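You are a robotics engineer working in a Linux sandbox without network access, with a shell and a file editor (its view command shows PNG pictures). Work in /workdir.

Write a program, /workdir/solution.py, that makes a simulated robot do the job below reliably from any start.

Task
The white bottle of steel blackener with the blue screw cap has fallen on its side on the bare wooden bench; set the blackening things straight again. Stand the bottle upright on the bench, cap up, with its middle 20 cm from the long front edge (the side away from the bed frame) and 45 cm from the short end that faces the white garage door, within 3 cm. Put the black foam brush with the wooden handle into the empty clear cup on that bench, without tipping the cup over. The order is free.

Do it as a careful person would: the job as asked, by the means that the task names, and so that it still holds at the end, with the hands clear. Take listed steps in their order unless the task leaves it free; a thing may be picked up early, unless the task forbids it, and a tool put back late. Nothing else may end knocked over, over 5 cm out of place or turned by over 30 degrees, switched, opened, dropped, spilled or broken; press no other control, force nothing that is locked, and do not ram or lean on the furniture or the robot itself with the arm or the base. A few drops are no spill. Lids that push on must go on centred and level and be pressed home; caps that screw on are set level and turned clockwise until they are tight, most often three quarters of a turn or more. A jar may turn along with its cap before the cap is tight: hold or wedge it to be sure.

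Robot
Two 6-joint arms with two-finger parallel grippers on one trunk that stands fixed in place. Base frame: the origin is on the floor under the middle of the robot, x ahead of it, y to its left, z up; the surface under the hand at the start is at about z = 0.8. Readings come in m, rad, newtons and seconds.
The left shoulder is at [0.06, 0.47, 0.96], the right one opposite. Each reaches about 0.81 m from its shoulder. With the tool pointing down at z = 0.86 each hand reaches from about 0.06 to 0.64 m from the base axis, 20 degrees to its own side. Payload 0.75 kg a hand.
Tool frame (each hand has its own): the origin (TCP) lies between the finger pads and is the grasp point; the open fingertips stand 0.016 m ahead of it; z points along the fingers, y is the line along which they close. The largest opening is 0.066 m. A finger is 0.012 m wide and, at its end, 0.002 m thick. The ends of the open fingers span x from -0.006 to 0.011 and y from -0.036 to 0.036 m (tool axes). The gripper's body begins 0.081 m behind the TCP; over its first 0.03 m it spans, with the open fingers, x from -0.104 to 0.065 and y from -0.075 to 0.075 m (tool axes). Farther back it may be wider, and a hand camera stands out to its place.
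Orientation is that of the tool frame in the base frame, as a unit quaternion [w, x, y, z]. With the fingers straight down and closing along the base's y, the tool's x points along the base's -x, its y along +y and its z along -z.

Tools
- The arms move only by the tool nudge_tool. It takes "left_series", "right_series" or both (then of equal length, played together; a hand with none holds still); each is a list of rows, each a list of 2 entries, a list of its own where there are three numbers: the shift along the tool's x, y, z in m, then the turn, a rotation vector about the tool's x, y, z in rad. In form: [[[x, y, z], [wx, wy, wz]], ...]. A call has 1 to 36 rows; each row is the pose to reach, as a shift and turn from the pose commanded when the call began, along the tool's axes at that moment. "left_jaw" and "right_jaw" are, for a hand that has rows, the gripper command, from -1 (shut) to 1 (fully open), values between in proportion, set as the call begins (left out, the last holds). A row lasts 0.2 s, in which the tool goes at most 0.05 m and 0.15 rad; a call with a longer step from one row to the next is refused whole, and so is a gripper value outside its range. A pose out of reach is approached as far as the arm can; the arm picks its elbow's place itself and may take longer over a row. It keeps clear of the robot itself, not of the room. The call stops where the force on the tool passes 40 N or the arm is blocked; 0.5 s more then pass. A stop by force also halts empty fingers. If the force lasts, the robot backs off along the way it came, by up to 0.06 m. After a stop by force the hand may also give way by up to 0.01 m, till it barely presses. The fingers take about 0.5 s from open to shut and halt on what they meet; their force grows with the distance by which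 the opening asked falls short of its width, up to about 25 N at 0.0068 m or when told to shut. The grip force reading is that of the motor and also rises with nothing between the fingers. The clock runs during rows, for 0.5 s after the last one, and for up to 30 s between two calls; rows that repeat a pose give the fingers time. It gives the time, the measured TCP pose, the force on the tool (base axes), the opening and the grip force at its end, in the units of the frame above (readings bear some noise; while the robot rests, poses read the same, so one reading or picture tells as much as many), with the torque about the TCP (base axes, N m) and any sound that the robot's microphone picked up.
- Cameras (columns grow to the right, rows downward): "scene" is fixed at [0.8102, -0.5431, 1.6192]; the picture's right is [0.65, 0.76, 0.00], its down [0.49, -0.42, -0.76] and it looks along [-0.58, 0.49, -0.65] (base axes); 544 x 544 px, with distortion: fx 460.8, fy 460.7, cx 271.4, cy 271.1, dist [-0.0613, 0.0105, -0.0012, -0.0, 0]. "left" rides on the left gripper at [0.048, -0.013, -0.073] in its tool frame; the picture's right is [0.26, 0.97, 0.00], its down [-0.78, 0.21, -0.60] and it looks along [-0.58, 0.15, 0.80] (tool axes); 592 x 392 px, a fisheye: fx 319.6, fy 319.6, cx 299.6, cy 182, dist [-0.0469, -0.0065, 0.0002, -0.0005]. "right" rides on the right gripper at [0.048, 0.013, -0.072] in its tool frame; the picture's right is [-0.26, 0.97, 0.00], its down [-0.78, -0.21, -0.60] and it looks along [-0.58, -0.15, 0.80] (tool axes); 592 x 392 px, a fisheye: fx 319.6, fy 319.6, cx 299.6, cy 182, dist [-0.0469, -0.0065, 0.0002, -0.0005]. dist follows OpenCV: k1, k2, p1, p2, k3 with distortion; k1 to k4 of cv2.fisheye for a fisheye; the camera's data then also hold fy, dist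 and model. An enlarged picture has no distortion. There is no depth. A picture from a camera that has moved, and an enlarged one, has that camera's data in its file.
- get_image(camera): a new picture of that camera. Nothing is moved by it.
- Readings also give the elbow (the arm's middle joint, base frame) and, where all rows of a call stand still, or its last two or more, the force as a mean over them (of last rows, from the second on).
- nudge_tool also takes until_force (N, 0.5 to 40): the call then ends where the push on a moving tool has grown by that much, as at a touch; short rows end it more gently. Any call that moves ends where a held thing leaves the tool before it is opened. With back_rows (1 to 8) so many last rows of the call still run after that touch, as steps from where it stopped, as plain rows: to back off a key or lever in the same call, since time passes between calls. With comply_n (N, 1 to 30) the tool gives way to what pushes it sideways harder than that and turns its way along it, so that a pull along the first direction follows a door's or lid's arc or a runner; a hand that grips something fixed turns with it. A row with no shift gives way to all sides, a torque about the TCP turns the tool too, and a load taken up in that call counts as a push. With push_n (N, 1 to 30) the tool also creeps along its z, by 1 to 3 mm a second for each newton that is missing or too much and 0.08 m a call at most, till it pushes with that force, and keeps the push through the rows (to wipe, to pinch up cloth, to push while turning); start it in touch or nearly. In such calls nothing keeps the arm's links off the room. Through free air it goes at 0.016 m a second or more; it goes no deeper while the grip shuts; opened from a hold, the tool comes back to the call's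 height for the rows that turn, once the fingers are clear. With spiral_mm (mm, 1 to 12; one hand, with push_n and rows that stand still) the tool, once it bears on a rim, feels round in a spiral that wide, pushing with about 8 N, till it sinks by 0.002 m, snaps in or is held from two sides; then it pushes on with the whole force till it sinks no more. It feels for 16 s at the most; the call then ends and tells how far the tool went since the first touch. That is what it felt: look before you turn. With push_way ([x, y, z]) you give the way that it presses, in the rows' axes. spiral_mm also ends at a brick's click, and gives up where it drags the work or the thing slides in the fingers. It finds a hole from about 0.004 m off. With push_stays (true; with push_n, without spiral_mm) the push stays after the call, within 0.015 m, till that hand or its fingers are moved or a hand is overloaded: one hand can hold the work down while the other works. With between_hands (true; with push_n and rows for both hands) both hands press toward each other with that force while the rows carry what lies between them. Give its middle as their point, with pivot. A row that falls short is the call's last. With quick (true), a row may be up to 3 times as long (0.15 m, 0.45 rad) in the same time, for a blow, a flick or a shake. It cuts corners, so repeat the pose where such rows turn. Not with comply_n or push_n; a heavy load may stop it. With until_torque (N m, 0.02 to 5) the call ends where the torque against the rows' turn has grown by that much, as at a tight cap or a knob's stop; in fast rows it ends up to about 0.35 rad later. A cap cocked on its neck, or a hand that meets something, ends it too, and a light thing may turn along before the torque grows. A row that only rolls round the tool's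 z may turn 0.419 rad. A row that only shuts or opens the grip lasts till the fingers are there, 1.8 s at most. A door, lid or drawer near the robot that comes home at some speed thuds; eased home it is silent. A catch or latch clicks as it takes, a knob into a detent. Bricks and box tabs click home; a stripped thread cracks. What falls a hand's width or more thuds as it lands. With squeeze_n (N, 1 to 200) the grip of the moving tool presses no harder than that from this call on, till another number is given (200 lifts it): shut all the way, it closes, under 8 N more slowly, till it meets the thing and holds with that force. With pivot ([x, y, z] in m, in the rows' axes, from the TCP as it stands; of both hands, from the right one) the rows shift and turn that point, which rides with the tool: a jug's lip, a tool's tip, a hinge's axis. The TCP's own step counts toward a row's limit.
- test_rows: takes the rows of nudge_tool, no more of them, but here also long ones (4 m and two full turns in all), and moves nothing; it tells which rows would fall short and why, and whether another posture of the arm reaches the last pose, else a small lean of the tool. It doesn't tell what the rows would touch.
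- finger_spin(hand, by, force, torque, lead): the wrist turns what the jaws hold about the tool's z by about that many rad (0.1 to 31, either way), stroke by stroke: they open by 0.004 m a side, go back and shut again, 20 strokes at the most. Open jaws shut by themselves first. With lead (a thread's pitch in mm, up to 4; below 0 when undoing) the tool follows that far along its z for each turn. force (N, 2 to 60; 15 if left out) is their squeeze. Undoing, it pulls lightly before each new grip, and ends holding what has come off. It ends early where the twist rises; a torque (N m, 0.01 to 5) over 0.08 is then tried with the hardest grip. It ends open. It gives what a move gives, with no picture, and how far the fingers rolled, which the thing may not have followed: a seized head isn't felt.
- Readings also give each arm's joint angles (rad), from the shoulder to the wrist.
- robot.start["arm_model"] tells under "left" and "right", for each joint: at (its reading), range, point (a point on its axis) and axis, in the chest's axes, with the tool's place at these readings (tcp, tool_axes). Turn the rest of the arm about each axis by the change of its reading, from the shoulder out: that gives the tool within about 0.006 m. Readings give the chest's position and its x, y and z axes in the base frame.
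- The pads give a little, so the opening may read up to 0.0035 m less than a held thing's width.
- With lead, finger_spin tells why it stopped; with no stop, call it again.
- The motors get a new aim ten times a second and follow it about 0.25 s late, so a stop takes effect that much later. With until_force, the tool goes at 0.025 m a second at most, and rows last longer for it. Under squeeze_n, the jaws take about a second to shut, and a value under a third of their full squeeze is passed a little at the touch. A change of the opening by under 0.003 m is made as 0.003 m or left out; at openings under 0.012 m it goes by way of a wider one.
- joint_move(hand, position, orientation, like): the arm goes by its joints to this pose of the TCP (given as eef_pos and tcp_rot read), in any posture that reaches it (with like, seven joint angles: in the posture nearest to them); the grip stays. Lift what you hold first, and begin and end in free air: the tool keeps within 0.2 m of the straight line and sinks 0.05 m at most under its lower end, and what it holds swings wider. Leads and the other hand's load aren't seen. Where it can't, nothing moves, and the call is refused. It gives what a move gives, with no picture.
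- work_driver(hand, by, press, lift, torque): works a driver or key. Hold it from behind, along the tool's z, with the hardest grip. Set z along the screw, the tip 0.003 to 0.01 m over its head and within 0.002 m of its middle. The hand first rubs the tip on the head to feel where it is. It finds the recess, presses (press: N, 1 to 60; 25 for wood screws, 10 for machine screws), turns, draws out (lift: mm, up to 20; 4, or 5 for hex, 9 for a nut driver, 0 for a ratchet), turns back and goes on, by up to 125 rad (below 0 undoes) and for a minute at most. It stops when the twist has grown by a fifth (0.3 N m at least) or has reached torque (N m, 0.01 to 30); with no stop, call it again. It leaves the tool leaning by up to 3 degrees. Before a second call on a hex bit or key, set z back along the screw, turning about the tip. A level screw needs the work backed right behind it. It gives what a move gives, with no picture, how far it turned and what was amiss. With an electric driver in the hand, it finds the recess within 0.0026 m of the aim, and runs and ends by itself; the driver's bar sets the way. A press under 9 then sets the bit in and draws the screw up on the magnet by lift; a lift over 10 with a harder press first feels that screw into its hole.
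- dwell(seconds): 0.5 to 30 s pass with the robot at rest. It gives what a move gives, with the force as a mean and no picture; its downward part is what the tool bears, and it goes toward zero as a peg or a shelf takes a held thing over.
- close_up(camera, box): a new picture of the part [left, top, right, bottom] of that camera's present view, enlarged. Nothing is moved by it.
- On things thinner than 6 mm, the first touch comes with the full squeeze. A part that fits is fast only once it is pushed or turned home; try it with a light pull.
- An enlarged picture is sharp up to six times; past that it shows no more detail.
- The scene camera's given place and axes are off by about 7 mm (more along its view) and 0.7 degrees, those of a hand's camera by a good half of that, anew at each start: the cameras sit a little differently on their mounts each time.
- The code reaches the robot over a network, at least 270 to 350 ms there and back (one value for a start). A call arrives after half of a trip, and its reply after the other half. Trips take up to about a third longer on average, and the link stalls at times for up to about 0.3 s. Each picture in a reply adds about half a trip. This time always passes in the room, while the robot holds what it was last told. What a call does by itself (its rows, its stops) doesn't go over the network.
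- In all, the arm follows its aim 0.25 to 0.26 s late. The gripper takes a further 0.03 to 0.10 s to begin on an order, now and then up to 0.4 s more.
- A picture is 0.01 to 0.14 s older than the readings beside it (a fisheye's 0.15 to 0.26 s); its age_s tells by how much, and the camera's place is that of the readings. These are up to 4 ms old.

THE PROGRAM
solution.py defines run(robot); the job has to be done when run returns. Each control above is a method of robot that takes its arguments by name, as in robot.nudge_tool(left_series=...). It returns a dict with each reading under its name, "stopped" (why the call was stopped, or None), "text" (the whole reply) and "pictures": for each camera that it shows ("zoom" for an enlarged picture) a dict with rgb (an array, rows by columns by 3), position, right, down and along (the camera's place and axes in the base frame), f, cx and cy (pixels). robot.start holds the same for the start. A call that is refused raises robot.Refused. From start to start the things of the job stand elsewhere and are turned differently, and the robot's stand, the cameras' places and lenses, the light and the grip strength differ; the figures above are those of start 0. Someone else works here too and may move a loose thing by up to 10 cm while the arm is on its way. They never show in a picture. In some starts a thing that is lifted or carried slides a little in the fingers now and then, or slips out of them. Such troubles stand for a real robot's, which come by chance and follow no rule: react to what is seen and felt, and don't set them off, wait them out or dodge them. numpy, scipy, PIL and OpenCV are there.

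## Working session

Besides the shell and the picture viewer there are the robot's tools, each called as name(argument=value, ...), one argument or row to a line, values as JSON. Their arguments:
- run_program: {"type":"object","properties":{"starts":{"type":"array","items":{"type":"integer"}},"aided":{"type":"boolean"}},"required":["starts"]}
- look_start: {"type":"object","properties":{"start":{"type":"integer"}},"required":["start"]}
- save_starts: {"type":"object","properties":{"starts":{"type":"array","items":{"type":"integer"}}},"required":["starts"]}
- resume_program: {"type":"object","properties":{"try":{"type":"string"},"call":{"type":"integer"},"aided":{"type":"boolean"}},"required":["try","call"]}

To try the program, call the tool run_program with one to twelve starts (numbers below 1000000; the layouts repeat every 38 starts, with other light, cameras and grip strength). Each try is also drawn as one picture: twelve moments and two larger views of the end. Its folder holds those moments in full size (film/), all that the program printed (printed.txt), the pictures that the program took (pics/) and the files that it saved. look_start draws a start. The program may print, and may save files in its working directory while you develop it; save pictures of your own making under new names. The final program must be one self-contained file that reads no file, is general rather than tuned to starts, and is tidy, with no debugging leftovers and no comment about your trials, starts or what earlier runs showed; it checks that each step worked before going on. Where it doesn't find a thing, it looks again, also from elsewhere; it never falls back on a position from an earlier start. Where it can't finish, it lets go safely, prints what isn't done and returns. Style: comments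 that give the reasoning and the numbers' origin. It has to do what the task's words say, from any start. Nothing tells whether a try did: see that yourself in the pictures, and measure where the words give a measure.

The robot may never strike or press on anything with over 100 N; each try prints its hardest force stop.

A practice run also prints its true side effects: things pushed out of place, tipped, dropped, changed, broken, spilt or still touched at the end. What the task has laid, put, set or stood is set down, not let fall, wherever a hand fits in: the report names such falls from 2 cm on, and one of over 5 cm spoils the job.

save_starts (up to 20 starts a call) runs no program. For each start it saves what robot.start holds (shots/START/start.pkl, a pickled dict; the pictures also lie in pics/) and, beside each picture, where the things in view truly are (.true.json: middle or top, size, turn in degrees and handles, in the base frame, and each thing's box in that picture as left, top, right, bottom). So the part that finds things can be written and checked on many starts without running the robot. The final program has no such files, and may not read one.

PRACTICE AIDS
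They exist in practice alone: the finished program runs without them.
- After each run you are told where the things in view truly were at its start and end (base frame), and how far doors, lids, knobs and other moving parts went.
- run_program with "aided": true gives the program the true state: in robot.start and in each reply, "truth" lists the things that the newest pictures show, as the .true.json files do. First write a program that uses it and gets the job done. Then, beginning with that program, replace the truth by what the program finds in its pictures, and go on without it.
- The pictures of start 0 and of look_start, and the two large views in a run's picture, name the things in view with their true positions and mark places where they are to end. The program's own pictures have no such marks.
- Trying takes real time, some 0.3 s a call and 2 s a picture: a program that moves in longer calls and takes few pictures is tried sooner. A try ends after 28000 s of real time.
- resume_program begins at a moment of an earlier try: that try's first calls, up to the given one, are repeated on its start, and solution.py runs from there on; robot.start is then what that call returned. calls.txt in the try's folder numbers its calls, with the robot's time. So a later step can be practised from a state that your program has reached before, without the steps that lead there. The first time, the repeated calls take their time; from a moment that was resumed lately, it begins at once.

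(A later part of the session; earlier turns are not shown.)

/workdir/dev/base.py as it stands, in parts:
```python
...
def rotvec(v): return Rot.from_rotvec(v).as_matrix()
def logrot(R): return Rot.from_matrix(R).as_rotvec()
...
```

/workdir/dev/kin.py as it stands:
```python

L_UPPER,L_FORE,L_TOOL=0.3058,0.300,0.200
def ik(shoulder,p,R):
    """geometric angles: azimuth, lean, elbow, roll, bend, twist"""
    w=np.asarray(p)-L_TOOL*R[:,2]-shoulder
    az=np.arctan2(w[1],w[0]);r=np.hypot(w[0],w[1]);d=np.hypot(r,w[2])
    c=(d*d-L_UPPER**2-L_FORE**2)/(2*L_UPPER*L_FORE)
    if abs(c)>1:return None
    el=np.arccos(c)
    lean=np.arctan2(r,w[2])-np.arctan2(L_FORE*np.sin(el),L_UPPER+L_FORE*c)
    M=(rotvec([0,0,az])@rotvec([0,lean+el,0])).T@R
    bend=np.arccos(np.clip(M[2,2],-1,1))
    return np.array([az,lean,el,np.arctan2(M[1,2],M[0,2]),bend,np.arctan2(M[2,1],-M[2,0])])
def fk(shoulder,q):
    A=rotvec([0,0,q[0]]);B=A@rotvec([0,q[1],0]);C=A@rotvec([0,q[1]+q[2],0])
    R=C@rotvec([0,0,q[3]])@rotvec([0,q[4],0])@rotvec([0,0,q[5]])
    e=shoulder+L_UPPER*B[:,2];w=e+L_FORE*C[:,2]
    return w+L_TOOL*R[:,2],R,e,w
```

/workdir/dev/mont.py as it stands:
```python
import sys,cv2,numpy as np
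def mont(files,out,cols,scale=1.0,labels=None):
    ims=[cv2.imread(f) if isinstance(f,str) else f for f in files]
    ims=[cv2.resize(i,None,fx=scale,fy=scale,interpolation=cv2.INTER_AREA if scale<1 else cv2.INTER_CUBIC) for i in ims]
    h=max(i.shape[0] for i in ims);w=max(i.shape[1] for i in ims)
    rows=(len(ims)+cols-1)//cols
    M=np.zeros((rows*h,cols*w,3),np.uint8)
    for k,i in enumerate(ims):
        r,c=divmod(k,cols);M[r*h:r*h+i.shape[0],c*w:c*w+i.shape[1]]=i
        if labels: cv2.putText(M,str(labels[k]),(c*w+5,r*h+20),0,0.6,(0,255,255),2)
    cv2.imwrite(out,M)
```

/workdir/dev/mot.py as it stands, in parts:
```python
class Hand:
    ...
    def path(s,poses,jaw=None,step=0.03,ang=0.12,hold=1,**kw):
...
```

View /workdir/dev/o.png

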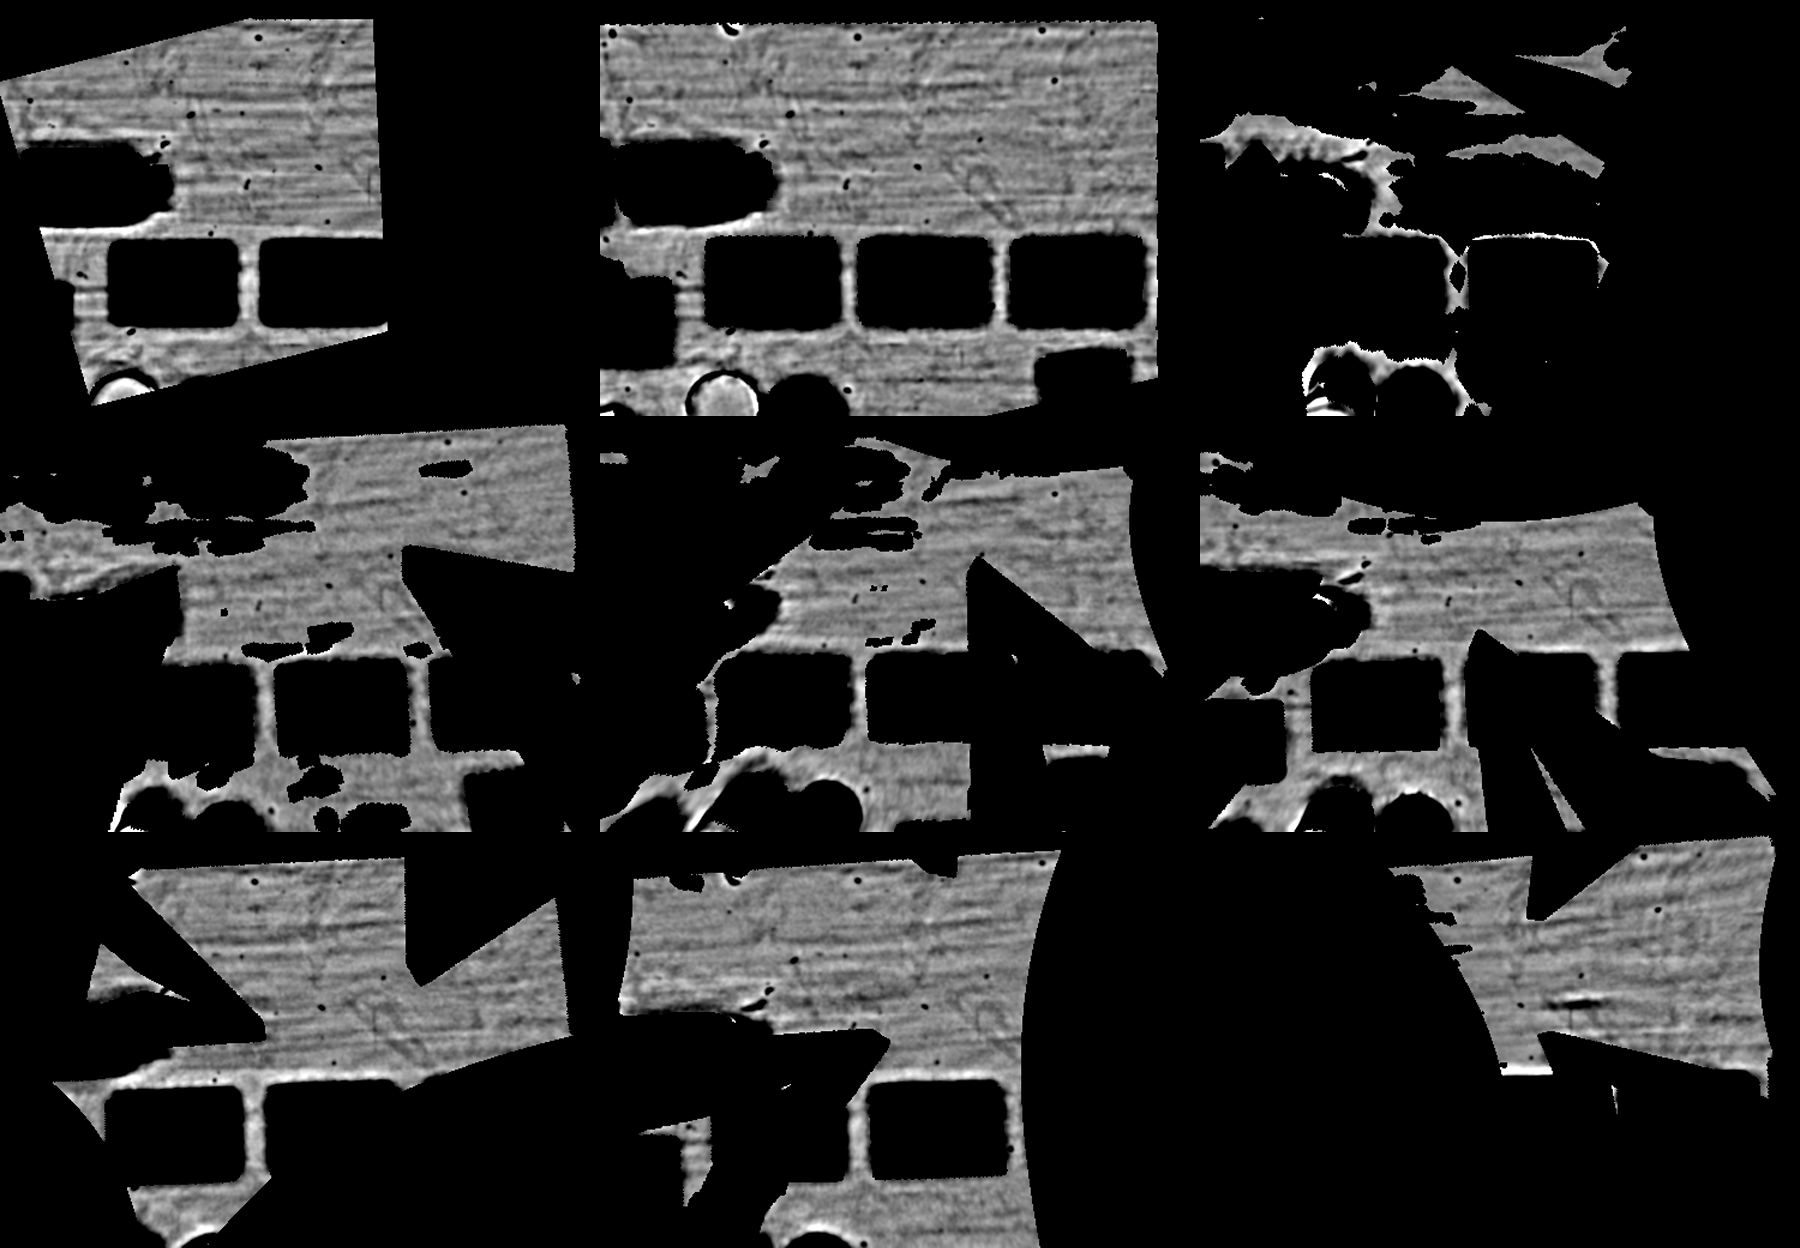

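```bash
mkdir -p /workdir/src; cd /workdir; cat > src/a_geom.py <<'E'
import copy

import cv2
import numpy as np
from scipy import ndimage
from scipy.optimize import least_squares
from scipy.spatial.transform import Rotation

BENCH_Z = 0.8                      # height of the bench top (task text)
UP = np.array([0.0, 0.0, 1.0])


# ----------------------------------------------------------------- geometry

def unit(v):
    v = np.asarray(v, float)
    return v / (np.linalg.norm(v, axis=-1, keepdims=True) + 1e-12)


def turn(vector):
    """Rotation matrix of a rotation vector."""
    return Rotation.from_rotvec(vector).as_matrix()


def turn_vector(R):
    return Rotation.from_matrix(R).as_rotvec()


def heading(angle):
    """Level unit vector at this angle from the base's x axis."""
    return np.array([np.cos(angle), np.sin(angle), 0.0])


def frame(z, x):
    """Axes with the given z, and with x as near to the given one as that allows."""
    z = unit(z)
    x = unit(np.asarray(x, float) - z * np.dot(x, z))
    return np.array([x, np.cross(z, x), z]).T


def angle_between(a, b):
    return float(np.arccos(np.clip(np.dot(unit(a), unit(b)), -1, 1)))


class Pose:
    """A place p and axes R; a @ b chains two poses, pose(points) maps points out of the pose's frame."""

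    def __init__(self, p, R):
        self.p, self.R = np.array(p, float), np.array(R, float)

    def __matmul__(self, other):
        return Pose(self.p + self.R @ other.p, self.R @ other.R)

    def __call__(self, points):
        return self.p + np.asarray(points, float) @ self.R.T

    def inverse(self):
        return Pose(-self.R.T @ self.p, self.R.T)

    def shifted(self, shift):
        return Pose(self.p + shift, self.R)

    def nudged(self, six):
        """Shifted by six[:3] and turned on the spot by six[3:], both in the outer frame."""
        return Pose(self.p + six[:3], turn(six[3:]) @ self.R)

    def minus(self, other):
        """The six numbers that nudge `other` onto this pose."""
        return np.r_[self.p - other.p, turn_vector(self.R @ other.R.T)]


class View:
    """A picture with its lens and its camera's pose; `given` stays as the robot stated it."""

    def __init__(self, picture):
        self.rgb = np.ascontiguousarray(picture["rgb"][..., :3])
        u, _, vt = np.linalg.svd(np.array([picture["right"], picture["down"], picture["along"]], float).T)
        self.pose = self.given = Pose(picture["position"], u @ vt)
        self.f = np.array([picture["f"], picture.get("fy", picture["f"])], float)
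        self.c = np.array([picture["cx"], picture["cy"]], float)
        self.fisheye = picture.get("model") == "fisheye"
        self.k = np.zeros(5)
        dist = picture.get("dist")
        if dist is not None:
            self.k[:len(dist)] = dist

    def placed(self, pose):
        view = copy.copy(self)
        view.pose = pose
        return view

    def project(self, points):
        """Pixels of points; those out of the lens's sight land far outside the picture."""
        x, y, z = np.moveaxis((np.asarray(points, float) - self.pose.p) @ self.pose.R, -1, 0)
        k = self.k
        if self.fisheye:
            r = np.hypot(x, y) + 1e-12
            t = np.arctan2(r, z)
            t2 = np.minimum(t, 1.35) ** 2          # the polynomial folds back beyond the picture's corners
            s = t * (1 + t2 * (k[0] + t2 * (k[1] + t2 * (k[2] + t2 * k[3])))) / r
            a, b = s * x, s * y
        else:
            z = np.maximum(z, 1e-3)
            a, b = x / z, y / z
            r2 = np.minimum(a * a + b * b, 2.0)
            s = 1 + r2 * (k[0] + r2 * (k[1] + r2 * k[4]))
            a, b = (a * s + 2 * k[2] * a * b + k[3] * (r2 + 2 * a * a),
                    b * s + k[2] * (r2 + 2 * b * b) + 2 * k[3] * a * b)
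        return np.clip(np.stack([a, b], -1) * self.f + self.c, -1e4, 1e4)

    def lens_rays(self, pixels):
        """Unit rays of pixels in the camera's own axes."""
        a, b = np.moveaxis((np.asarray(pixels, float) - self.c) / self.f, -1, 0)
        k = self.k
        if self.fisheye:
            r = t = np.hypot(a, b) + 1e-12
            for _ in range(10):
                t2 = np.minimum(t, 1.35) ** 2
                t = r / (1 + t2 * (k[0] + t2 * (k[1] + t2 * (k[2] + t2 * k[3]))))
            return np.stack([np.sin(t) * a / r, np.sin(t) * b / r, np.cos(t)], -1)
        x, y = a, b
        for _ in range(8):
            r2 = x * x + y * y
            s = 1 + r2 * (k[0] + r2 * (k[1] + r2 * k[4]))
            x, y = ((a - 2 * k[2] * x * y - k[3] * (r2 + 2 * x * x)) / s,
                    (b - k[2] * (r2 + 2 * y * y) - 2 * k[3] * x * y) / s)
        return unit(np.stack([x, y, np.ones_like(x)], -1))

    def at_height(self, pixels, z):
        return hit_level(self.pose, self.lens_rays(pixels), z)

    def contains(self, pixels, margin=0):
        h, w = self.rgb.shape[:2]
        u, v = np.moveaxis(np.asarray(pixels), -1, 0)
        return (u >= margin) & (u <= w - 1 - margin) & (v >= margin) & (v <= h - 1 - margin)


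def hit_level(pose, lens_rays, z=BENCH_Z):
    """Where a camera's rays meet the level plane at height z."""
    d = lens_rays @ pose.R.T
    return pose.p + d * ((z - pose.p[2]) / np.minimum(d[..., 2], -1e-3))[..., None]


def sample(image, pixels, border=cv2.BORDER_CONSTANT):
    """Bilinear values of an image at any array of pixels."""
    pixels = np.asarray(pixels, np.float32)
    flat = pixels.reshape(-1, 2)
    rows = -(-len(flat) // 1024)
    padded = np.resize(flat, (rows * 1024, 2)).reshape(rows, 1024, 2)      # remap wants a 2-D layout
    out = cv2.remap(image, padded, None, cv2.INTER_LINEAR, borderMode=border)
    return out.reshape((-1,) + image.shape[2:])[:len(flat)].reshape(pixels.shape[:-1] + image.shape[2:])


def blur(image, sigma):
    return cv2.GaussianBlur(image, (0, 0), sigma)


def disc(radius):
    return cv2.getStructuringElement(cv2.MORPH_ELLIPSE, (2 * radius + 1, 2 * radius + 1))


def shrink(mask, radius):
    return cv2.erode(mask.astype(np.uint8), disc(radius)) > 0


def grow(mask, radius):
    return cv2.dilate(mask.astype(np.uint8), disc(radius)) > 0
E
cat > src/b_grain.py <<'E'


# ------------------------------------------- placing cameras by the wood's grain
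#
# The hands' cameras point 2 to 6 degrees from where they are read, which is 1 to 3 cm on the
# bench. The grain and knots of the top lie in one known plane, so matching them between
# pictures gives each camera's real pose in one common frame.

CELL = 0.0015                      # m per cell of the view from above; knots are 4 to 15 mm
ORIGIN = np.array([0.15, -0.75])   # the view covers all that the arms can reach ahead of the stand
CELLS = (600, 1132)
PATCH = 44                         # cells; holds several grain lines yet bears a few degrees of turn


def cell_to_point(cells, z=BENCH_Z):
    xy = ORIGIN + np.asarray(cells, float) * CELL
    return np.concatenate([xy, np.full(xy.shape[:-1] + (1,), z)], -1)


def from_above(view, image, z=BENCH_Z):
    """`image`, taken in `view`, laid on the level plane z; and the m per pixel there (inf outside)."""
    coarse = np.stack(np.meshgrid(*[np.arange(1.5, n, 4) for n in CELLS], indexing="ij"), -1)
    points = cell_to_point(coarse, z)
    pixels = view.project(points).astype(np.float32)
    distance = np.linalg.norm(points - view.pose.p, axis=-1)
    footprint = distance ** 2 / (view.f[0] * max(view.pose.p[2] - z, 1e-3))
    pixels = cv2.resize(pixels, CELLS[::-1])
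    footprint = cv2.resize(footprint.astype(np.float32), CELLS[::-1])
    footprint[~view.contains(pixels, 2)] = np.inf
    return cv2.remap(image, pixels, None, cv2.INTER_LINEAR), footprint


class Grain:
    """Fine texture of the bright, edge-free parts of the bench, seen from above."""

    def __init__(self, texture, weight):
        self.texture, self.weight = texture, weight
        self.known = (weight > 0).astype(np.float32)

    @classmethod
    def of(cls, view):
        # Blue counts most: on pale wood it is the last channel to saturate.
        light = view.rgb.astype(np.float32) @ np.float32([0.15, 0.3, 0.55])
        near = (view.pose.p[2] - BENCH_Z) * 1.3 / view.f[0]
        light = blur(light, float(np.clip(0.4 * CELL / near, 0.3, 2.0)))
        top, footprint = from_above(view, light)
        seen = footprint < 0.006
        if seen.sum() < 500:
            return cls(np.zeros(CELLS, np.float32), np.zeros(CELLS, np.float32))
        log = np.log(top + 5)
        knotless = cv2.morphologyEx(log, cv2.MORPH_CLOSE, disc(4))
        edge = cv2.morphologyEx(knotless, cv2.MORPH_GRADIENT, disc(2)) > 0.16
        bright = knotless > np.percentile(log[seen], 85) - 0.6
        known = shrink(seen & bright & ~edge & (top < 251), 2).astype(np.float32)
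        if known.sum() < 500:
            return cls(np.zeros(CELLS, np.float32), np.zeros(CELLS, np.float32))

        def mean(sigma):
            return blur(log * known, sigma) / (blur(known, sigma) + 1e-4)

        detail = mean(1.0) - mean(4.0)
        typical = np.median(np.abs(detail[known > 0])) + 1e-4
        return cls(np.tanh(detail / (7 * typical)) * known, known / np.maximum(footprint, CELL) ** 2)

    @classmethod
    def merged(cls, grains):
        weight = sum(g.weight for g in grains)
        return cls(sum(g.texture * g.weight for g in grains) / (weight + 1e-9), weight)


def likeness_maps(grain, reference, reach):
    """Centres of patches of `grain`, and their correlation with `reference` for shifts within `reach` cells."""
    half, centres, maps = PATCH // 2, [], []
    texture = np.pad(reference.texture, reach)
    known = np.pad(reference.known, reach)
    filled = cv2.blur(grain.known, (PATCH, PATCH))
    stride = half if grain.known.sum() > 25 * PATCH ** 2 else half * 2 // 3
    for i in range(half, CELLS[0] - half, stride):
        for j in range(half, CELLS[1] - half, stride):
            if filled[i, j] < 0.45:
                continue
            own = np.s_[i - half:i + half, j - half:j + half]
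            wide = np.s_[i - half:i + half + 2 * reach, j - half:j + half + 2 * reach]
            if known[wide].mean() < 0.15:
                continue
            t, m = grain.texture[own], grain.known[own]

            def corr(a, b):
                return np.maximum(cv2.matchTemplate(a, b, cv2.TM_CCORR), 0)

            # The constant keeps small or blank overlaps from scoring by chance.
            power = np.sqrt(corr(known[wide], t * t) * corr(texture[wide] ** 2, m)) + 6.0
            maps.append(cv2.matchTemplate(texture[wide], t, cv2.TM_CCORR) / power)
            centres.append(np.array(ndimage.center_of_mass(t * t + 1e-6 * m)) + (i - half, j - half))
    return np.array(centres).reshape(-1, 2), np.array(maps, np.float32)


def peak_of(likeness, around=None, within=None):
    """Best shift of a likeness map to a fraction of a cell, and the root of its sharpness; or None."""
    reach = len(likeness) // 2
    search = likeness
    if around is not None:
        i, j = np.ogrid[-reach:reach + 1, -reach:reach + 1]
        search = np.where(np.hypot(i - around[0], j - around[1]) <= within, likeness, -1)
    i, j = np.unravel_index(np.argmax(search), search.shape)
    if search[i, j] < 0.33 or not (0 < i < 2 * reach and 0 < j < 2 * reach):
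        return None
    n = likeness[i - 1:i + 2, j - 1:j + 2].astype(float)
    cross = (n[0, 2] + n[2, 0] - n[0, 0] - n[2, 2]) / 4
    bend = np.array([[2 * n[1, 1] - n[0, 1] - n[2, 1], cross], [cross, 2 * n[1, 1] - n[1, 0] - n[1, 2]]])
    if n.max() > n[1, 1] or np.linalg.eigvalsh(bend)[0] < 0.003:
        return None
    slope = np.array([n[2, 1] - n[0, 1], n[1, 2] - n[1, 0]]) / 2
    shift = np.array([i, j]) - reach + np.clip(np.linalg.solve(bend, slope), -1, 1)
    return shift, np.linalg.cholesky(bend).T * n[1, 1]


class Ties:
    """Rays of one camera with the places on the bench where a reference shows the same grain."""

    def __init__(self, pose, centres, peaks):
        kept = [k for k, peak in enumerate(peaks) if peak is not None]
        shifts = np.array([peaks[k][0] for k in kept]).reshape(-1, 2)
        self.rays = unit(pose.inverse()(cell_to_point(centres[kept])))
        self.places = cell_to_point(centres[kept] + shifts)
        # A clean peak (sharpness near 0.1) is good to about 0.6 mm.
        self.weights = np.array([peaks[k][1] for k in kept]).reshape(-1, 2, 2) / 0.00015

    def __len__(self):
        return len(self.rays)

    def misfit(self, pose, places=None):
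        miss = hit_level(pose, self.rays) - (self.places if places is None else places)
        return np.einsum("nij,nj->ni", self.weights, miss[:, :2])


def softened(misfit):
    """Residuals whose squares follow Cauchy's loss, so that false ties pull little."""
    square = (misfit ** 2).sum(-1, keepdims=True) + 1e-9
    return (misfit * np.sqrt(2 * np.log1p(square / 2) / square)).ravel()


def close_ties(view, reference, grain=None):
    centres, maps = likeness_maps(grain or Grain.of(view), reference, 5)
    return Ties(view.pose, centres, [peak_of(m) for m in maps])


HAND_DOUBT = np.r_[[0.012] * 3, [0.06] * 3]       # of a hand camera's stated pose (task text), m and rad
SCENE_DOUBT = np.r_[[0.007] * 3, [0.012] * 3]


def register(view, reference):
    """The view moved to where its grain fits the reference, and the pose's spread in m; or None."""
    reach, start = 48, view.pose
    centres, maps = likeness_maps(Grain.of(view), reference, reach)
    peaks = [peak_of(m) for m in maps]
    ties = Ties(start, centres, peaks)
    if len(ties) < 3:
        return None
    # Any two best peaks give a turn of the camera; keep the turn that most patches agree with.
    rays = unit(start.inverse()(cell_to_point(centres)))
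    lenient = np.array([cv2.dilate(m, disc(3)) for m in maps])
    rng = np.random.default_rng(0)
    best = (0, None)
    for _ in range(min(300, len(ties) ** 2)):
        pair = rng.choice(len(ties), 2, replace=False)
        own, wanted = ties.rays[pair] @ start.R.T, unit(ties.places[pair] - start.p)
        if angle_between(*own) < 0.12 or abs(angle_between(*own) - angle_between(*wanted)) > 0.05:
            continue
        spin = frame(wanted.sum(0), wanted[0]) @ frame(own.sum(0), own[0]).T
        if np.linalg.norm(turn_vector(spin)) > 0.25:
            continue
        shifts = (hit_level(Pose(start.p, spin @ start.R), rays)[:, :2] - ORIGIN) / CELL - centres
        i, j = np.clip(np.round(shifts).astype(int) + reach, 0, 2 * reach).T
        score = (np.maximum(lenient[np.arange(len(maps)), i, j] - 0.25, 0) ** 2).sum()
        if score > best[0]:
            best = (score, shifts, Pose(start.p, spin @ start.R))
    if best[1] is None:
        return None
    ties, pose = Ties(start, centres, [peak_of(m, s, 5) for m, s in zip(maps, best[1])]), best[2]
    for round_ in range(3):
        if len(ties) < 5:
            return None
        slack = (4.0, 1.5, 1.0)[round_]          # the first ties come from a skewed view and are rough
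        fit = least_squares(lambda six: np.r_[softened(ties.misfit(start.nudged(six)) / slack), six / HAND_DOUBT],
                            pose.minus(start), x_scale=HAND_DOUBT, max_nfev=40)
        pose = start.nudged(fit.x)
        if round_ < 2:
            ties = close_ties(view.placed(pose), reference)
    good = (np.linalg.norm(ties.misfit(pose), axis=1) < 2).sum()
    if good < 8 or good < 0.5 * len(ties) or np.linalg.norm(fit.x[:3]) > 0.05:
        return None
    placed = view.placed(pose)
    placed.ties, placed.good = len(ties), good
    placed.spread = float(np.sqrt(np.trace(np.linalg.inv(fit.jac.T @ fit.jac)[:3, :3])))
    return placed


def adjust(cameras):
    """Refine together the poses of cameras, each a list of views that share one pose.

    Two pictures of a plane fix its slope, and the hands' known places fix the scale, so this
    also takes out most of the error in the scene camera's stated pose.
    """
    grains = [Grain.merged([Grain.of(v) for v in views]) for views in cameras]
    poses = [views[0].pose for views in cameras]
    given = [views[0].given for views in cameras]
    doubt = np.array([HAND_DOUBT if views[0].fisheye else SCENE_DOUBT for views in cameras])
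    links = []
    for a in range(len(cameras)):
        for b in range(a):
            if (grains[a].known * grains[b].known).sum() > 2 * PATCH ** 2:
                ties = close_ties(cameras[a][0], grains[b], grains[a])
                if len(ties) >= 4:
                    links.append((a, b, ties, unit(poses[b].inverse()(ties.places))))

    def residuals(x):
        now = [g.nudged(six) for g, six in zip(given, x.reshape(-1, 6) * doubt)]
        return np.concatenate([x] + [softened(ties.misfit(now[a], hit_level(now[b], rays)) / 1.5)
                                     for a, b, ties, rays in links])

    x = np.array([p.minus(g) for p, g in zip(poses, given)]) / doubt
    x = least_squares(residuals, x.ravel(), max_nfev=25).x.reshape(-1, 6) * doubt
    return [[v.placed(g.nudged(six)) for v in views] for views, g, six in zip(cameras, given, x)]
E
cat > dev/lib.py <<'E'
import glob,sys
sys.path.insert(0,'/workdir/dev')
for f in sorted(glob.glob('/workdir/src/*.py')): exec(compile(open(f).read(),f,'exec'))
from mont import mont
import pickle,json,time
np.set_printoptions(precision=3,suppress=True,linewidth=160)
def pic(r): return list(r['pictures'].values())[0]
def bgr(v): return v.rgb[...,::-1].copy()
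E
cat > dev/t_reg.py <<'E'
from lib import *
s=sys.argv[1]
log=pickle.load(open(f'/workdir/runs/007_start{s}/log.pkl','rb'))
scene=[View(pic(r)) for r in log[1:6]]
ref=Grain.merged([Grain.of(v) for v in scene])
out=[]
for r in log[6:]:
    t=time.time();v=View(pic(r));p=register(v,ref)
    if p is None: print(r['cam'],'fail',round(time.time()-t,1));continue
    d=p.pose.minus(v.given);out.append((r,p))
    print(r['cam'],p.ties,p.good,'%.1f'%(p.spread*1e3),np.round(d[:3]*1e3,1),np.round(np.degrees(d[3:]),1),round(time.time()-t,1))
pickle.dump([(r['cam'],p.pose.p,p.pose.R) for r,p in out],open(f'/tmp/reg{s}.pkl','wb'))
E
cd dev; python3 t_reg.py 20
```

```text
left 62 33 2.3 [1.5 9.4 1.4] [-1.8  0.  -1.4] 0.4
left 198 143 0.6 [-5.5 11.1  0.4] [-2.1  0.  -3.1] 0.8
left 114 82 0.4 [-1.   8.1 -0.3] [-1.6 -0.8 -1.9] 0.7
left 119 80 0.5 [4.5 8.8 1.9] [-1.1  1.2 -2.2] 0.7
left 114 86 0.7 [-1.9 -1.8 -6.7] [-0.2  2.5 -2.4] 0.5
left 138 114 0.6 [ 3.2  1.6 -3.5] [-1.2  2.3 -2.8] 0.6
left 122 97 0.4 [-4.9  0.9  2.3] [-0.  -0.3 -1.7] 0.5
left 163 129 0.6 [-2.5 11.1 -3.9] [-2.4 -1.4 -2.3] 0.8
left 140 110 0.7 [-6.1 10.1  2.3] [-1.7  1.7 -2.6] 0.7
left 196 194 0.4 [-11.    4.9   5.5] [-2.6 -1.5 -1.8] 0.6
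left 152 123 0.7 [ 0.5 -2.2 -3.8] [-0.5  1.7 -3. ] 0.6
left 146 115 0.6 [-0.4  7.7 -1.4] [-1.1 -0.3 -2.6] 0.7
left 189 145 0.7 [-10.8   8.4  -2.9] [-0.1 -0.  -2.4] 0.9
left 75 44 0.8 [4.1 5.2 1.5] [-0.9  0.4 -2. ] 0.5
right 128 98 1.0 [  2.4   9.2 -10.3] [-4.3  0.3  1.9] 0.7
right 174 144 0.5 [ 0.8  6.9 -6.2] [-3.4 -1.7  0.3] 0.8
right 182 153 0.6 [-0.6 15.5 -0.9] [-4.2  1.6  0.4] 0.8
right 77 73 0.7 [ 4.5  6.8 -6.3] [-3.7 -1.9  2.8] 0.6
right 186 148 0.4 [4.8 8.6 1.3] [-4.2 -0.9  1.3] 0.8
right 151 121 0.4 [-2.  10.5  5.3] [-3.6 -2.1  0.9] 0.7
right 147 121 0.7 [-1.1 10.1  2.3] [-4.  -1.3  0.4] 0.7
right 129 120 0.7 [  0.4  12.6 -11.2] [-3.9  0.8  1.2] 0.7
right 165 115 0.6 [-3.   9.6  0.2] [-3.8 -0.1 -0.3] 0.8
right 92 81 0.9 [ 2.4  7.9 -3.1] [-4.   1.4  3. ] 0.5
right 196 157 0.6 [2.2 5.7 0. ] [-3.5 -1.7  0.7] 0.8
right 168 131 0.4 [-1.8  7.3 -5.1] [-3.8 -1.   1.2] 0.8
right 155 109 0.8 [ 3.4  7.8 -2.7] [-3.3 -1.2  0.5] 0.7
right 159 137 0.4 [-2.2 14.3 -6.2] [-3.6  1.8  3. ] 0.8
```

```bash
cd /workdir/dev; cat > t_reg2.py <<'E'
from lib import *
def qm(q): return Rotation.from_quat([q[1],q[2],q[3],q[0]]).as_matrix()
for s in sys.argv[1:]:
    log=pickle.load(open(f'/workdir/runs/007_start{s}/log.pkl','rb'))
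    scene=[View(pic(r)) for r in log[1:6]]
    ref=Grain.merged([Grain.of(v) for v in scene])
    out=[]
    for r in log[6:]:
        p=register(View(pic(r)),ref)
        if p is not None: out.append((r,p))
    t=time.time()
    best=[o for c in('left','right') for o in sorted([o for o in out if o[0]['cam']==c],key=lambda o:-o[1].good)[:3]]
    cams=adjust([scene]+[[p] for r,p in best])
    d=cams[0][0].pose.minus(scene[0].given)
    print('start',s,'ok',len(out),'of',len(log)-6,'scene corr',np.round(d[:3]*1e3,1),np.round(np.degrees(d[3:]),2),'t',round(time.time()-t,1))
    ref=Grain.merged([Grain.of(v) for c in cams for v in c])
    res=[]
    for r in log[6:]:
        v=View(pic(r));p=register(v,ref);c=r['cam'];m=r['move']
        if p is None: print('  fail');continue
        read=Pose(m[c+'_eef_pos'],qm(m[c+'_tcp_rot']))
        mount=read.inverse()@v.given
        tool=p.pose@mount.inverse()
        res.append((c,read.p,read.R,tool.p,tool.R,p.good,p.spread,m[c+'_joint angles']))
    pickle.dump((res,cams[0][0].pose.p,cams[0][0].pose.R),open(f'/tmp/reg{s}.pkl','wb'))
    for c in('left','right'):
        D=np.array([Pose(a[3],a[4]).minus(Pose(a[1],a[2])) for a in res if a[0]==c])
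        print(' ',c,'mean',np.round(D[:,:3].mean(0)*1e3,1),np.round(np.degrees(D[:,3:].mean(0)),1),'std',np.round(D[:,:3].std(0)*1e3,1),np.round(np.degrees(D[:,3:].std(0)),1),'min good',min(a[5] for a in res if a[0]==c))
E
python3 t_reg2.py 20 6 14 0
cat > t_fit.py <<'E'
import sys;sys.path.insert(0,'/workdir/dev')
exec(open('/workdir/dev/base.py').read());exec(open('/workdir/dev/kin.py').read())
import pickle
from scipy.optimize import least_squares
np.set_printoptions(precision=1,suppress=True,linewidth=160)
def grav(sh,q):
    # lever arms (m) of the outer masses about each joint
    p,R,e,w=fk(sh,q);A=rotvec([0,0,q[0]]);C=A@rotvec([0,q[1]+q[2],0])
    ax=[A[:,2],A[:,1],A[:,1],C[:,2],(C@rotvec([0,0,q[3]]))[:,1],R[:,2]];pt=[sh,sh,e,w,w,w]
    ms=[((sh+e)/2,0.8,1),((e+w)/2,0.7,2),(w+0.08*R[:,2]-0.01*R[:,0],0.7,5)]
    return np.array([sum(np.dot(np.cross(c-pt[j],[0,0,-9.8*m]),ax[j]) for c,m,l in ms if l>=j) for j in range(6)])
for s in [20,6,14,0]:
    res=pickle.load(open(f'/tmp/reg{s}.pkl','rb'))[0]
    for c,sg in(('left',1),('right',-1)):
        sh=np.array([0.06,0.47*sg,0.96]);A=[a for a in res if a[0]==c];Q=[ik(sh,a[1],a[2]) for a in A];G=[grav(sh,q) for q in Q]
        def f(x,mode):
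            o=[]
            for a,q,g in zip(A,Q,G):
                dq=x[:6].copy()
                if mode>=1:dq=dq+x[15:21]*g
                if mode>=2:dq=dq+x[21:27]*np.tanh(g/0.05)
                p,R,_,_=fk(sh,q+dq);p=p+R@x[6:9]+x[12:15];R=R@rotvec(x[9:12])
                o.append(np.r_[(p-a[3])*1e3,np.degrees(logrot(R@a[4].T))*4])
            return np.r_[np.ravel(o),x[:6]/0.05,x[6:9]/0.004,x[9:12]/0.01,x[12:15]/0.006,x[15:21]/0.02,x[21:27]/0.02]
        for mode in(0,1,2):
            r=least_squares(f,np.zeros(27),args=(mode,));o=r.fun[:6*len(A)].reshape(-1,6);x=r.x
            print(s,c,mode,'rms mm %.1f deg %.2f'%(o[:,:3].std(),o[:,3:].std()/4),'dq',np.degrees(x[:6]),'mount',x[6:9]*1e3,np.degrees(x[9:12]),'shift',x[12:15]*1e3,*([np.degrees(x[15:21])] if mode else []),*([np.degrees(x[21:])] if mode>1 else []))
E
python3 t_fit.py
```

```text
start 20 ok 28 of 28 scene corr [-10.2  -7.3 -25.6] [-0.35 -0.34 -0.25] t 3.3
  left mean [  4.4 -12.   -9.8] [-1.5 -0.1 -2.7] std [3.5 4.7 4.1] [0.8 1.4 0.5] min good 54
  right mean [  9.5   6.9 -10.9] [-3.9 -0.4  0.8] std [5.  4.4 4.6] [0.3 1.3 1. ] min good 70
start 6 ok 28 of 28 scene corr [-15.   -5.5 -32.3] [-0.35 -0.02 -0.2 ] t 3.4
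  fail
  left mean [  2.5 -14.8  -7.9] [-4.4 -0.5  1. ] std [3.2 4.4 6. ] [0.6 1.8 1.3] min good 84
  right mean [  8.   12.5 -16.8] [-1.  -0.4  2.9] std [7.4 8.4 2.7] [1.  0.8 0.2] min good 81
start 14 ok 28 of 28 scene corr [ -2.1  12.4 -19.6] [-0.06  0.28 -0.38] t 3.1
  left mean [  2.7 -12.4  -2.4] [ 0.7 -0.9  2.4] std [2.3 2.9 1.2] [1.  1.  0.4] min good 84
  right mean [ 1.5 -2.4 -6.8] [-3.4 -0.1  0.8] std [5.9 4.8 6. ] [0.5 1.4 0.9] min good 69
start 0 ok 28 of 28 scene corr [-11.    9.6 -30.4] [ 0.16 -0.01  0.38] t 3.5
  left mean [  5.3 -17.6 -14.6] [-0.8  2.3  2.7] std [4.5 7.2 2.3] [0.9 0.5 1.1] min good 68
  right mean [ 0.6  3.4 -9.7] [-0.4 -2.   0.4] std [6.2 4.5 2.5] [1.  0.3 0.8] min good 65
20 left 0 rms mm 2.2 deg 0.11 dq [ 0.5 -1.5  2.  -1.7 -0.8  3.5] mount [-3.   5.6 -1.1] [0.  0.2 0.1] shift [  8.  -13.1 -10.8]
20 left 1 rms mm 2.1 deg 0.11 dq [ 0.4 -1.2  2.7 -1.7 -0.8  3.4] mount [-3.   5.3 -1.4] [0.1 0.2 0.1] shift [  8.4 -12.1 -11. ] [ 0.  -0.1 -0.2  0.5 -1.2 -0.2]
20 left 2 rms mm 2.1 deg 0.11 dq [ 0.4 -1.   2.1 -1.7 -0.8  3.4] mount [-2.9  5.3 -1.5] [0.1 0.2 0.1] shift [  8.2 -12.  -11.1] [ 0.  -0.1 -0.2  1.1 -0.5  0. ] [-0.  -0.2  0.3 -0.1 -0.2 -0.1]
20 right 0 rms mm 2.5 deg 0.22 dq [ 1.2 -0.4 -0.2 -3.8  2.7 -0.6] mount [-1.6  3.4  3. ] [-0.3  0.  -0. ] shift [ 13.5  13.8 -13.4]
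20 right 1 rms mm 2.4 deg 0.21 dq [ 1.2 -0.8  1.6 -3.9  2.7 -0.5] mount [-1.6  3.5  3. ] [-0.3  0.  -0. ] shift [ 14.6  14.1 -13.8] [ 0.   0.  -0.5  0.4  0.7  1.3]
20 right 2 rms mm 2.3 deg 0.21 dq [ 1.2 -0.7  1.2 -3.9  3.  -0.6] mount [-1.7  3.4  3.5] [-0.3  0.1 -0. ] shift [ 14.4  14.4 -15.5] [ 0.   0.  -0.6 -0.4  0.   0. ] [ 0.  -0.1  0.2  0.2  0.2  0.8]
6 left 0 rms mm 2.4 deg 0.10 dq [ 1.1 -1.9  1.8 -4.8 -1.2  0.7] mount [-2.6  1.  -4.1] [-0.2  0.2  0. ] shift [  9.  -11.7 -16. ]
6 left 1 rms mm 1.9 deg 0.18 dq [ 1.4 -2.8 -3.  -4.9 -1.4  1. ] mount [-2.5  1.5 -3.6] [-0.3  0.3  0. ] shift [  9.7 -13.3 -15.1] [-0.   0.1  1.7 -0.1 -0.   0.2]
6 left 2 rms mm 1.9 deg 0.18 dq [ 1.4 -2.5 -2.8 -4.9 -1.4  1. ] mount [-2.5  1.7 -3.8] [-0.3  0.3  0. ] shift [  9.8 -13.5 -15.3] [-0.   0.1  1.8 -0.3  1.   0. ] [-0.  -0.4 -0.4  0.  -0.2  0.1]
6 right 0 rms mm 2.9 deg 0.19 dq [-0.4 -0.8 -0.  -0.5  1.6 -3.3] mount [-12.4  -2.9   9.6] [ 0.  -0.5 -0.1] shift [  5.2  16.8 -10.5]
6 right 1 rms mm 2.5 deg 0.29 dq [-0.5 -2.2 -0.4 -0.5  1.8 -3.4] mount [-12.3  -3.2   9. ] [-0.  -0.5 -0.1] shift [  7.3  18.6 -12.5] [-0.   0.2  0.2  0.2  0.1  1.3]
6 right 2 rms mm 2.4 deg 0.30 dq [-0.5 -2.  -0.1 -0.5  2.  -3.5] mount [-12.5  -3.3   9.1] [ 0.  -0.5 -0.1] shift [  7.4  18.9 -13.5] [ 0.   0.2  0.1 -0.9 -0.5  0.1] [-0.  -0.3 -0.   0.2  0.2  0.7]
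14 left 0 rms mm 1.1 deg 0.09 dq [-0.4 -0.1  0.1  1.  -1.1 -3. ] mount [-2.3 -1.  -3.9] [-0.   0.3 -0.1] shift [ -1.5 -12.3  -5.4]
14 left 1 rms mm 1.1 deg 0.08 dq [-0.5 -0.1 -0.7  1.  -1.1 -3. ] mount [-2.3 -1.  -4.2] [-0.   0.3 -0.1] shift [ -1.8 -12.2  -5.5] [ 0.   0.   0.3 -0.4 -0.3  0. ]
14 left 2 rms mm 1.1 deg 0.08 dq [-0.5 -0.1 -0.6  1.  -1.1 -3. ] mount [-2.3 -1.  -4.1] [-0.   0.3 -0.1] shift [ -1.8 -12.3  -5.4] [-0.   0.   0.3 -0.2 -0.8  0. ] [-0.  -0.  -0.1 -0.   0.1 -0. ]
14 right 0 rms mm 1.3 deg 0.10 dq [ 0.5 -0.1 -0.  -3.2  1.9 -0.2] mount [-1.5 -6.1  2.7] [ 0.5 -0.1 -0. ] shift [ 2.2  5.8 -4. ]
14 right 1 rms mm 1.2 deg 0.08 dq [ 0.5 -0.3 -1.2 -3.2  1.9 -0.1] mount [-1.6 -6.1  3.3] [ 0.5 -0.1 -0. ] shift [ 2.4  5.8 -3.2] [ 0.   0.   0.4  0.6 -0.1  0.2]
14 right 2 rms mm 1.2 deg 0.08 dq [ 0.5 -0.2 -1.1 -3.2  1.9 -0.2] mount [-1.6 -6.1  3.3] [ 0.5 -0.1 -0. ] shift [ 2.4  5.8 -3.5] [-0.   0.   0.4  0.3 -0.4  0. ] [ 0.  -0.  -0.2  0.1  0.1  0.1]
0 left 0 rms mm 2.6 deg 0.19 dq [ 0.3 -0.9  0.2 -1.3  3.  -2.3] mount [-4.3 -1.6  5.1] [ 0.3 -0.1 -0.1] shift [ 14.4 -20.1 -13.2]
0 left 1 rms mm 2.5 deg 0.21 dq [ 0.4 -1.8  0.4 -1.3  3.1 -2.2] mount [-4.4 -1.8  5.6] [ 0.2 -0.1 -0.1] shift [ 15.6 -21.1 -12.9] [0.  0.1 0.  0.8 0.  0.4]
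0 left 2 rms mm 2.4 deg 0.21 dq [ 0.4 -1.6  0.4 -1.3  3.2 -2.2] mount [-4.6 -1.8  5.7] [ 0.2 -0.1 -0.1] shift [ 15.6 -21.1 -13.6] [ 0.   0.1 -0.  -0.3  0.5  0. ] [ 0.  -0.3  0.1  0.2 -0.1  0.3]
0 right 0 rms mm 2.3 deg 0.12 dq [ 0.1 -0.3  0.1 -0.2 -1.7 -0.5] mount [-7.2 -2.4  3. ] [ 0.7 -0.1 -0. ] shift [-6.1  2.7 -6.3]
0 right 1 rms mm 2.2 deg 0.14 dq [ 0.1 -0.4 -1.8 -0.2 -1.8 -0.5] mount [-7.1 -2.6  3.9] [ 0.7 -0.  -0. ] shift [-6.6  2.7 -5.1] [ 0.   0.   0.7  0.4 -0.6  0.4]
0 right 2 rms mm 2.2 deg 0.13 dq [ 0.1 -0.3 -1.6 -0.2 -1.8 -0.5] mount [-7.1 -2.6  4.3] [ 0.7 -0.  -0. ] shift [-6.6  2.5 -4.9] [ 0.   0.   0.7  0.1 -2.2  0. ] [ 0.  -0.1 -0.3  0.1  0.3  0.1]
```

```bash
cd /workdir; python3 - <<'E'
import re
s=open('src/b_grain.py').read()
old=s[s.index("    def residuals(x):\n        now = [g.nudged"):s.index("    x = np.array([p.minus(g)")]
new='''    def residuals(x):
        now = [g.nudged(six) for g, six in zip(given, x.reshape(-1, 6) * doubt)]
        out = [x]
        for a, b, ties, rays in links:
            # Judged in camera a's picture: judged on the bench, shrinking everything would pay.
            seen = hit_level(poses[a], now[a].inverse()(hit_level(now[b], rays)))
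            out.append(softened(ties.misfit(poses[a], seen) / 1.5))
        return np.concatenate(out)

'''
open('src/b_grain.py','w').write(s.replace(old,new))
E
cd dev; python3 t_reg2.py 20 6 14 0
cat > t_fit2.py <<'E'
exec(open('/workdir/dev/t_fit.py').read().split('for s in [20')[0])
for s in [20,6,14,0]:
    res=pickle.load(open(f'/tmp/reg{s}.pkl','rb'))[0]
    SH={'left':np.array([0.06,0.47,0.96]),'right':np.array([0.06,-0.47,0.96])}
    Q=[ik(SH[a[0]],a[1],a[2]) for a in res];G=[grav(SH[a[0]],q) for a,q in zip(res,Q)]
    def f(X,mode):
        o=[];S=rotvec([0,0,X[2]]);c0=np.array([0.4,0,0.8]);m=np.array([0.048,0,-0.073])
        for a,q,g in zip(res,Q,G):
            x=X[4:28] if a[0]=='left' else X[28:52]
            dq=x[:6].copy()
            if mode>=1:dq=dq+x[12:18]*g
            if mode>=2:dq=dq+x[18:24]*np.tanh(g/0.05)
            p,R,_,_=fk(SH[a[0]],q+dq);p=p+R@(x[6:9]+m);R=R@rotvec(x[9:12])
            pm=c0+S@(a[3]+a[4]@m-c0)*(1+X[3])+[X[0],X[1],0]
            o.append(np.r_[(p-pm)*1e3,np.degrees(logrot(R@(S@a[4]).T))*6])
        pr=np.r_[[0.05]*6,[0.004]*3,[0.01]*3,[0.02]*12]
        return np.r_[np.ravel(o),X[:4]/0.02,X[4:28]/pr,X[28:]/pr]
    for mode in(0,1,2):
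        r=least_squares(f,np.zeros(52),args=(mode,));o=r.fun[:6*len(res)].reshape(-1,6);X=r.x
        print(s,mode,'rms mm %.2f deg %.2f'%(o[:,:3].std(),o[:,3:].std()/6),'sim',X[:4]*1e3)
        if mode<2:
          for x in(X[4:28],X[28:]):print('     dq',np.degrees(x[:6]),'mount',x[6:9]*1e3,np.degrees(x[9:12]),np.degrees(x[12:18]) if mode else '')
E
python3 t_fit2.py
```

```text
start 20 ok 28 of 28 scene corr [-0.9 -2.3  2. ] [-0.35 -0.33 -0.06] t 3.4
  left mean [ 0.9 -3.8 -1.6] [-1.5 -0.1 -2.5] std [2.7 3.5 2.7] [0.8 1.4 0.5] min good 53
  right mean [ 4.6 -2.6 -1.3] [-3.9 -0.4  1. ] std [3.6 1.8 4. ] [0.3 1.3 1. ] min good 80
start 6 ok 28 of 28 scene corr [-0.7 -6.  -0.6] [-0.35 -0.02 -0.29] t 3.6
  left mean [-1.3 -0.7  2.9] [-4.4 -0.4  0.9] std [3.7 4.  5.7] [0.5 1.8 1.2] min good 87
  right mean [ 0.7  0.9 -5.7] [-0.9 -0.4  2.8] std [4.9 4.9 2.2] [1.  0.8 0.2] min good 82
start 14 ok 28 of 28 scene corr [-1.   1.1  0.2] [-0.06  0.28 -0.37] t 3.3
  left mean [ 2.7 -1.6  3.2] [ 0.7 -0.9  2.4] std [2.  3.2 1.6] [1.  1.  0.4] min good 84
  right mean [ 1.  -3.4 -1. ] [-3.4 -0.1  0.8] std [5.3 3.3 5.8] [0.5 1.4 0.9] min good 68
start 0 ok 28 of 28 scene corr [ 0.  -3.  -1.9] [ 0.16 -0.01  0.25] t 3.9
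  left mean [ 1.7  2.1 -3.1] [-0.8  2.3  2.6] std [1.8 3.8 2.5] [0.9 0.5 1.1] min good 71
  right mean [-3.2 -3.3  1.5] [-0.5 -2.   0.2] std [2.9 5.2 3.2] [1.  0.3 0.8] min good 67
20 0 rms mm 0.67 deg 0.14 sim [-4.9 -2.2 -6.5 10. ]
     dq [ 0.1 -0.5  0.9 -1.8 -0.8  3.3] mount [ 0.6  5.2 -3.1] [0.1 0.2 0. ] 
     dq [ 0.9 -0.   0.2 -3.9  1.9 -0.4] mount [ 0.7  1.7 -0.7] [-0.3  0.1 -0. ] 
20 1 rms mm 0.67 deg 0.12 sim [-5.3 -2.2 -6.5 10.2]
     dq [ 0.1 -0.6  1.4 -1.8 -0.8  3.3] mount [ 0.6  5.1 -3.1] [0.1 0.2 0. ] [ 0.   0.  -0.1  0.3 -0.5 -0.1]
     dq [ 0.9 -0.1  0.5 -4.   1.9 -0.4] mount [ 0.8  1.7 -0.6] [-0.4  0.1 -0. ] [ 0.   0.  -0.1  0.8  0.   0.4]
20 2 rms mm 0.67 deg 0.12 sim [-5.3 -2.2 -6.5 10.2]
6 0 rms mm 0.72 deg 0.08 sim [ 2.8 -5.4 -0.4  3.4]
     dq [ 1.2 -0.1  0.1 -4.9 -1.4  0.9] mount [ 0.3  0.7 -3. ] [-0.2  0.2  0. ] 
     dq [-0.6 -0.2  0.3 -0.4  0.6 -3.5] mount [-7.3 -2.7  3. ] [ 0.1 -0.4 -0.1] 
6 1 rms mm 0.68 deg 0.09 sim [ 2.8 -5.1 -0.1  3.6]
     dq [ 1.2 -0.4  0.1 -5.  -1.5  0.9] mount [ 0.4  0.7 -3.1] [-0.3  0.3  0. ] [-0.   0.   0.  -0.   0.5 -0.2]
     dq [-0.5 -0.1  0.3 -0.4  0.6 -3.5] mount [-7.2 -2.7  3. ] [ 0.1 -0.4 -0.1] [ 0.  -0.  -0.   0.   0.1  0.4]
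6 2 rms mm 0.68 deg 0.08 sim [ 2.8 -5.  -0.1  3.6]
14 0 rms mm 0.59 deg 0.10 sim [ 1.2 -3.7 -4.8  4. ]
     dq [-0.9  0.4 -0.4  1.  -1.2 -3.2] mount [-1.5 -1.1 -6.3] [ 0.   0.3 -0.1] 
     dq [ 0.4  0.4 -0.6 -3.2  1.9 -0.1] mount [ 1.7 -4.4 -0.4] [ 0.5 -0.1  0.1] 
14 1 rms mm 0.57 deg 0.08 sim [ 1.3 -4.1 -5.5  3.8]
     dq [-1.   0.7 -0.8  1.  -1.2 -3.2] mount [-1.5 -1.  -6.4] [ 0.   0.3 -0.1] [ 0.  -0.   0.1 -0.6 -0.3  0.2]
     dq [ 0.4  0.3 -0.9 -3.2  1.8 -0.1] mount [ 1.7 -4.4 -0.3] [ 0.5 -0.1  0.1] [0.  0.  0.1 0.4 0.6 0.8]
14 2 rms mm 0.55 deg 0.08 sim [ 1.4 -4.  -5.4  3.9]
0 0 rms mm 0.67 deg 0.14 sim [ 1.2  7.  21.3 -2.5]
     dq [ 1.5 -0.2 -0.2 -1.4  2.5 -2.3] mount [-1.8 -1.6  5. ] [ 0.2 -0.  -0.1] 
     dq [ 1.   0.1 -0.3 -0.3 -2.  -0.7] mount [-2.9 -2.1 -1.8] [ 0.7 -0.1  0. ] 
0 1 rms mm 0.63 deg 0.12 sim [ 0.8  7.2 21.7 -2.3]
     dq [ 1.6 -0.4  0.6 -1.4  2.6 -2.2] mount [-1.9 -1.7  5.2] [ 0.2 -0.1 -0.1] [ 0.   0.  -0.2  0.9  0.6 -0.2]
     dq [ 1.   0.1 -0.1 -0.3 -2.  -0.7] mount [-2.9 -2.1 -1.7] [ 0.7 -0.1  0. ] [-0.   0.  -0.   0.5  0.   0.3]
0 2 rms mm 0.63 deg 0.12 sim [ 0.7  7.3 21.8 -2.3]
```

```bash
cd /workdir/dev; cat > t_tip.py <<'E'
from lib import *
def qm(q): return Rotation.from_quat([q[1],q[2],q[3],q[0]]).as_matrix()
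ims=[]
for s in [20,6,14,0]:
    log=pickle.load(open(f'/workdir/runs/007_start{s}/log.pkl','rb'))
    for c in('left','right'):
        R=[r for r in log[6:] if r['cam']==c]
        V=[View(pic(r)) for r in R]
        m=R[0]['move'];read=Pose(m[c+'_eef_pos'],qm(m[c+'_tcp_rot']))
        v=V[0].placed(read.inverse()@V[0].given)
        if s==20:print(c,v.pose.p*1e3,v.pose.R)
        I=np.percentile(np.array([x.rgb for x in V]),80,axis=0).astype(np.uint8)[...,::-1]
        I=np.uint8(255*(I/255.)**0.6)
        I=cv2.resize(I,None,fx=4,fy=4,interpolation=cv2.INTER_CUBIC)
        crops=[]
        for sy in(-1,1):
            U=v.project([[x,sy*0.033,0.016] for x in(0.006,-0.006)])*4+1.5
            for u in U:cv2.circle(I,tuple(int(a) for a in u),3,(0,0,255),-1)
            u=U[0].astype(int);crops.append(I[u[1]-100:u[1]+250,u[0]-110:u[0]+110])
        ims.append(np.hstack(crops))
mont(ims,'o.png',4,1.0)
E
python3 t_tip.py
```

```text
left [ 48.011 -12.932 -73.121] [[ 0.255 -0.775 -0.578]
 [ 0.967  0.205  0.152]
 [ 0.    -0.598  0.802]]
right [ 48.872  13.319 -71.885] [[-0.255 -0.775 -0.578]
 [ 0.967 -0.205 -0.151]
 [-0.001 -0.597  0.802]]
```

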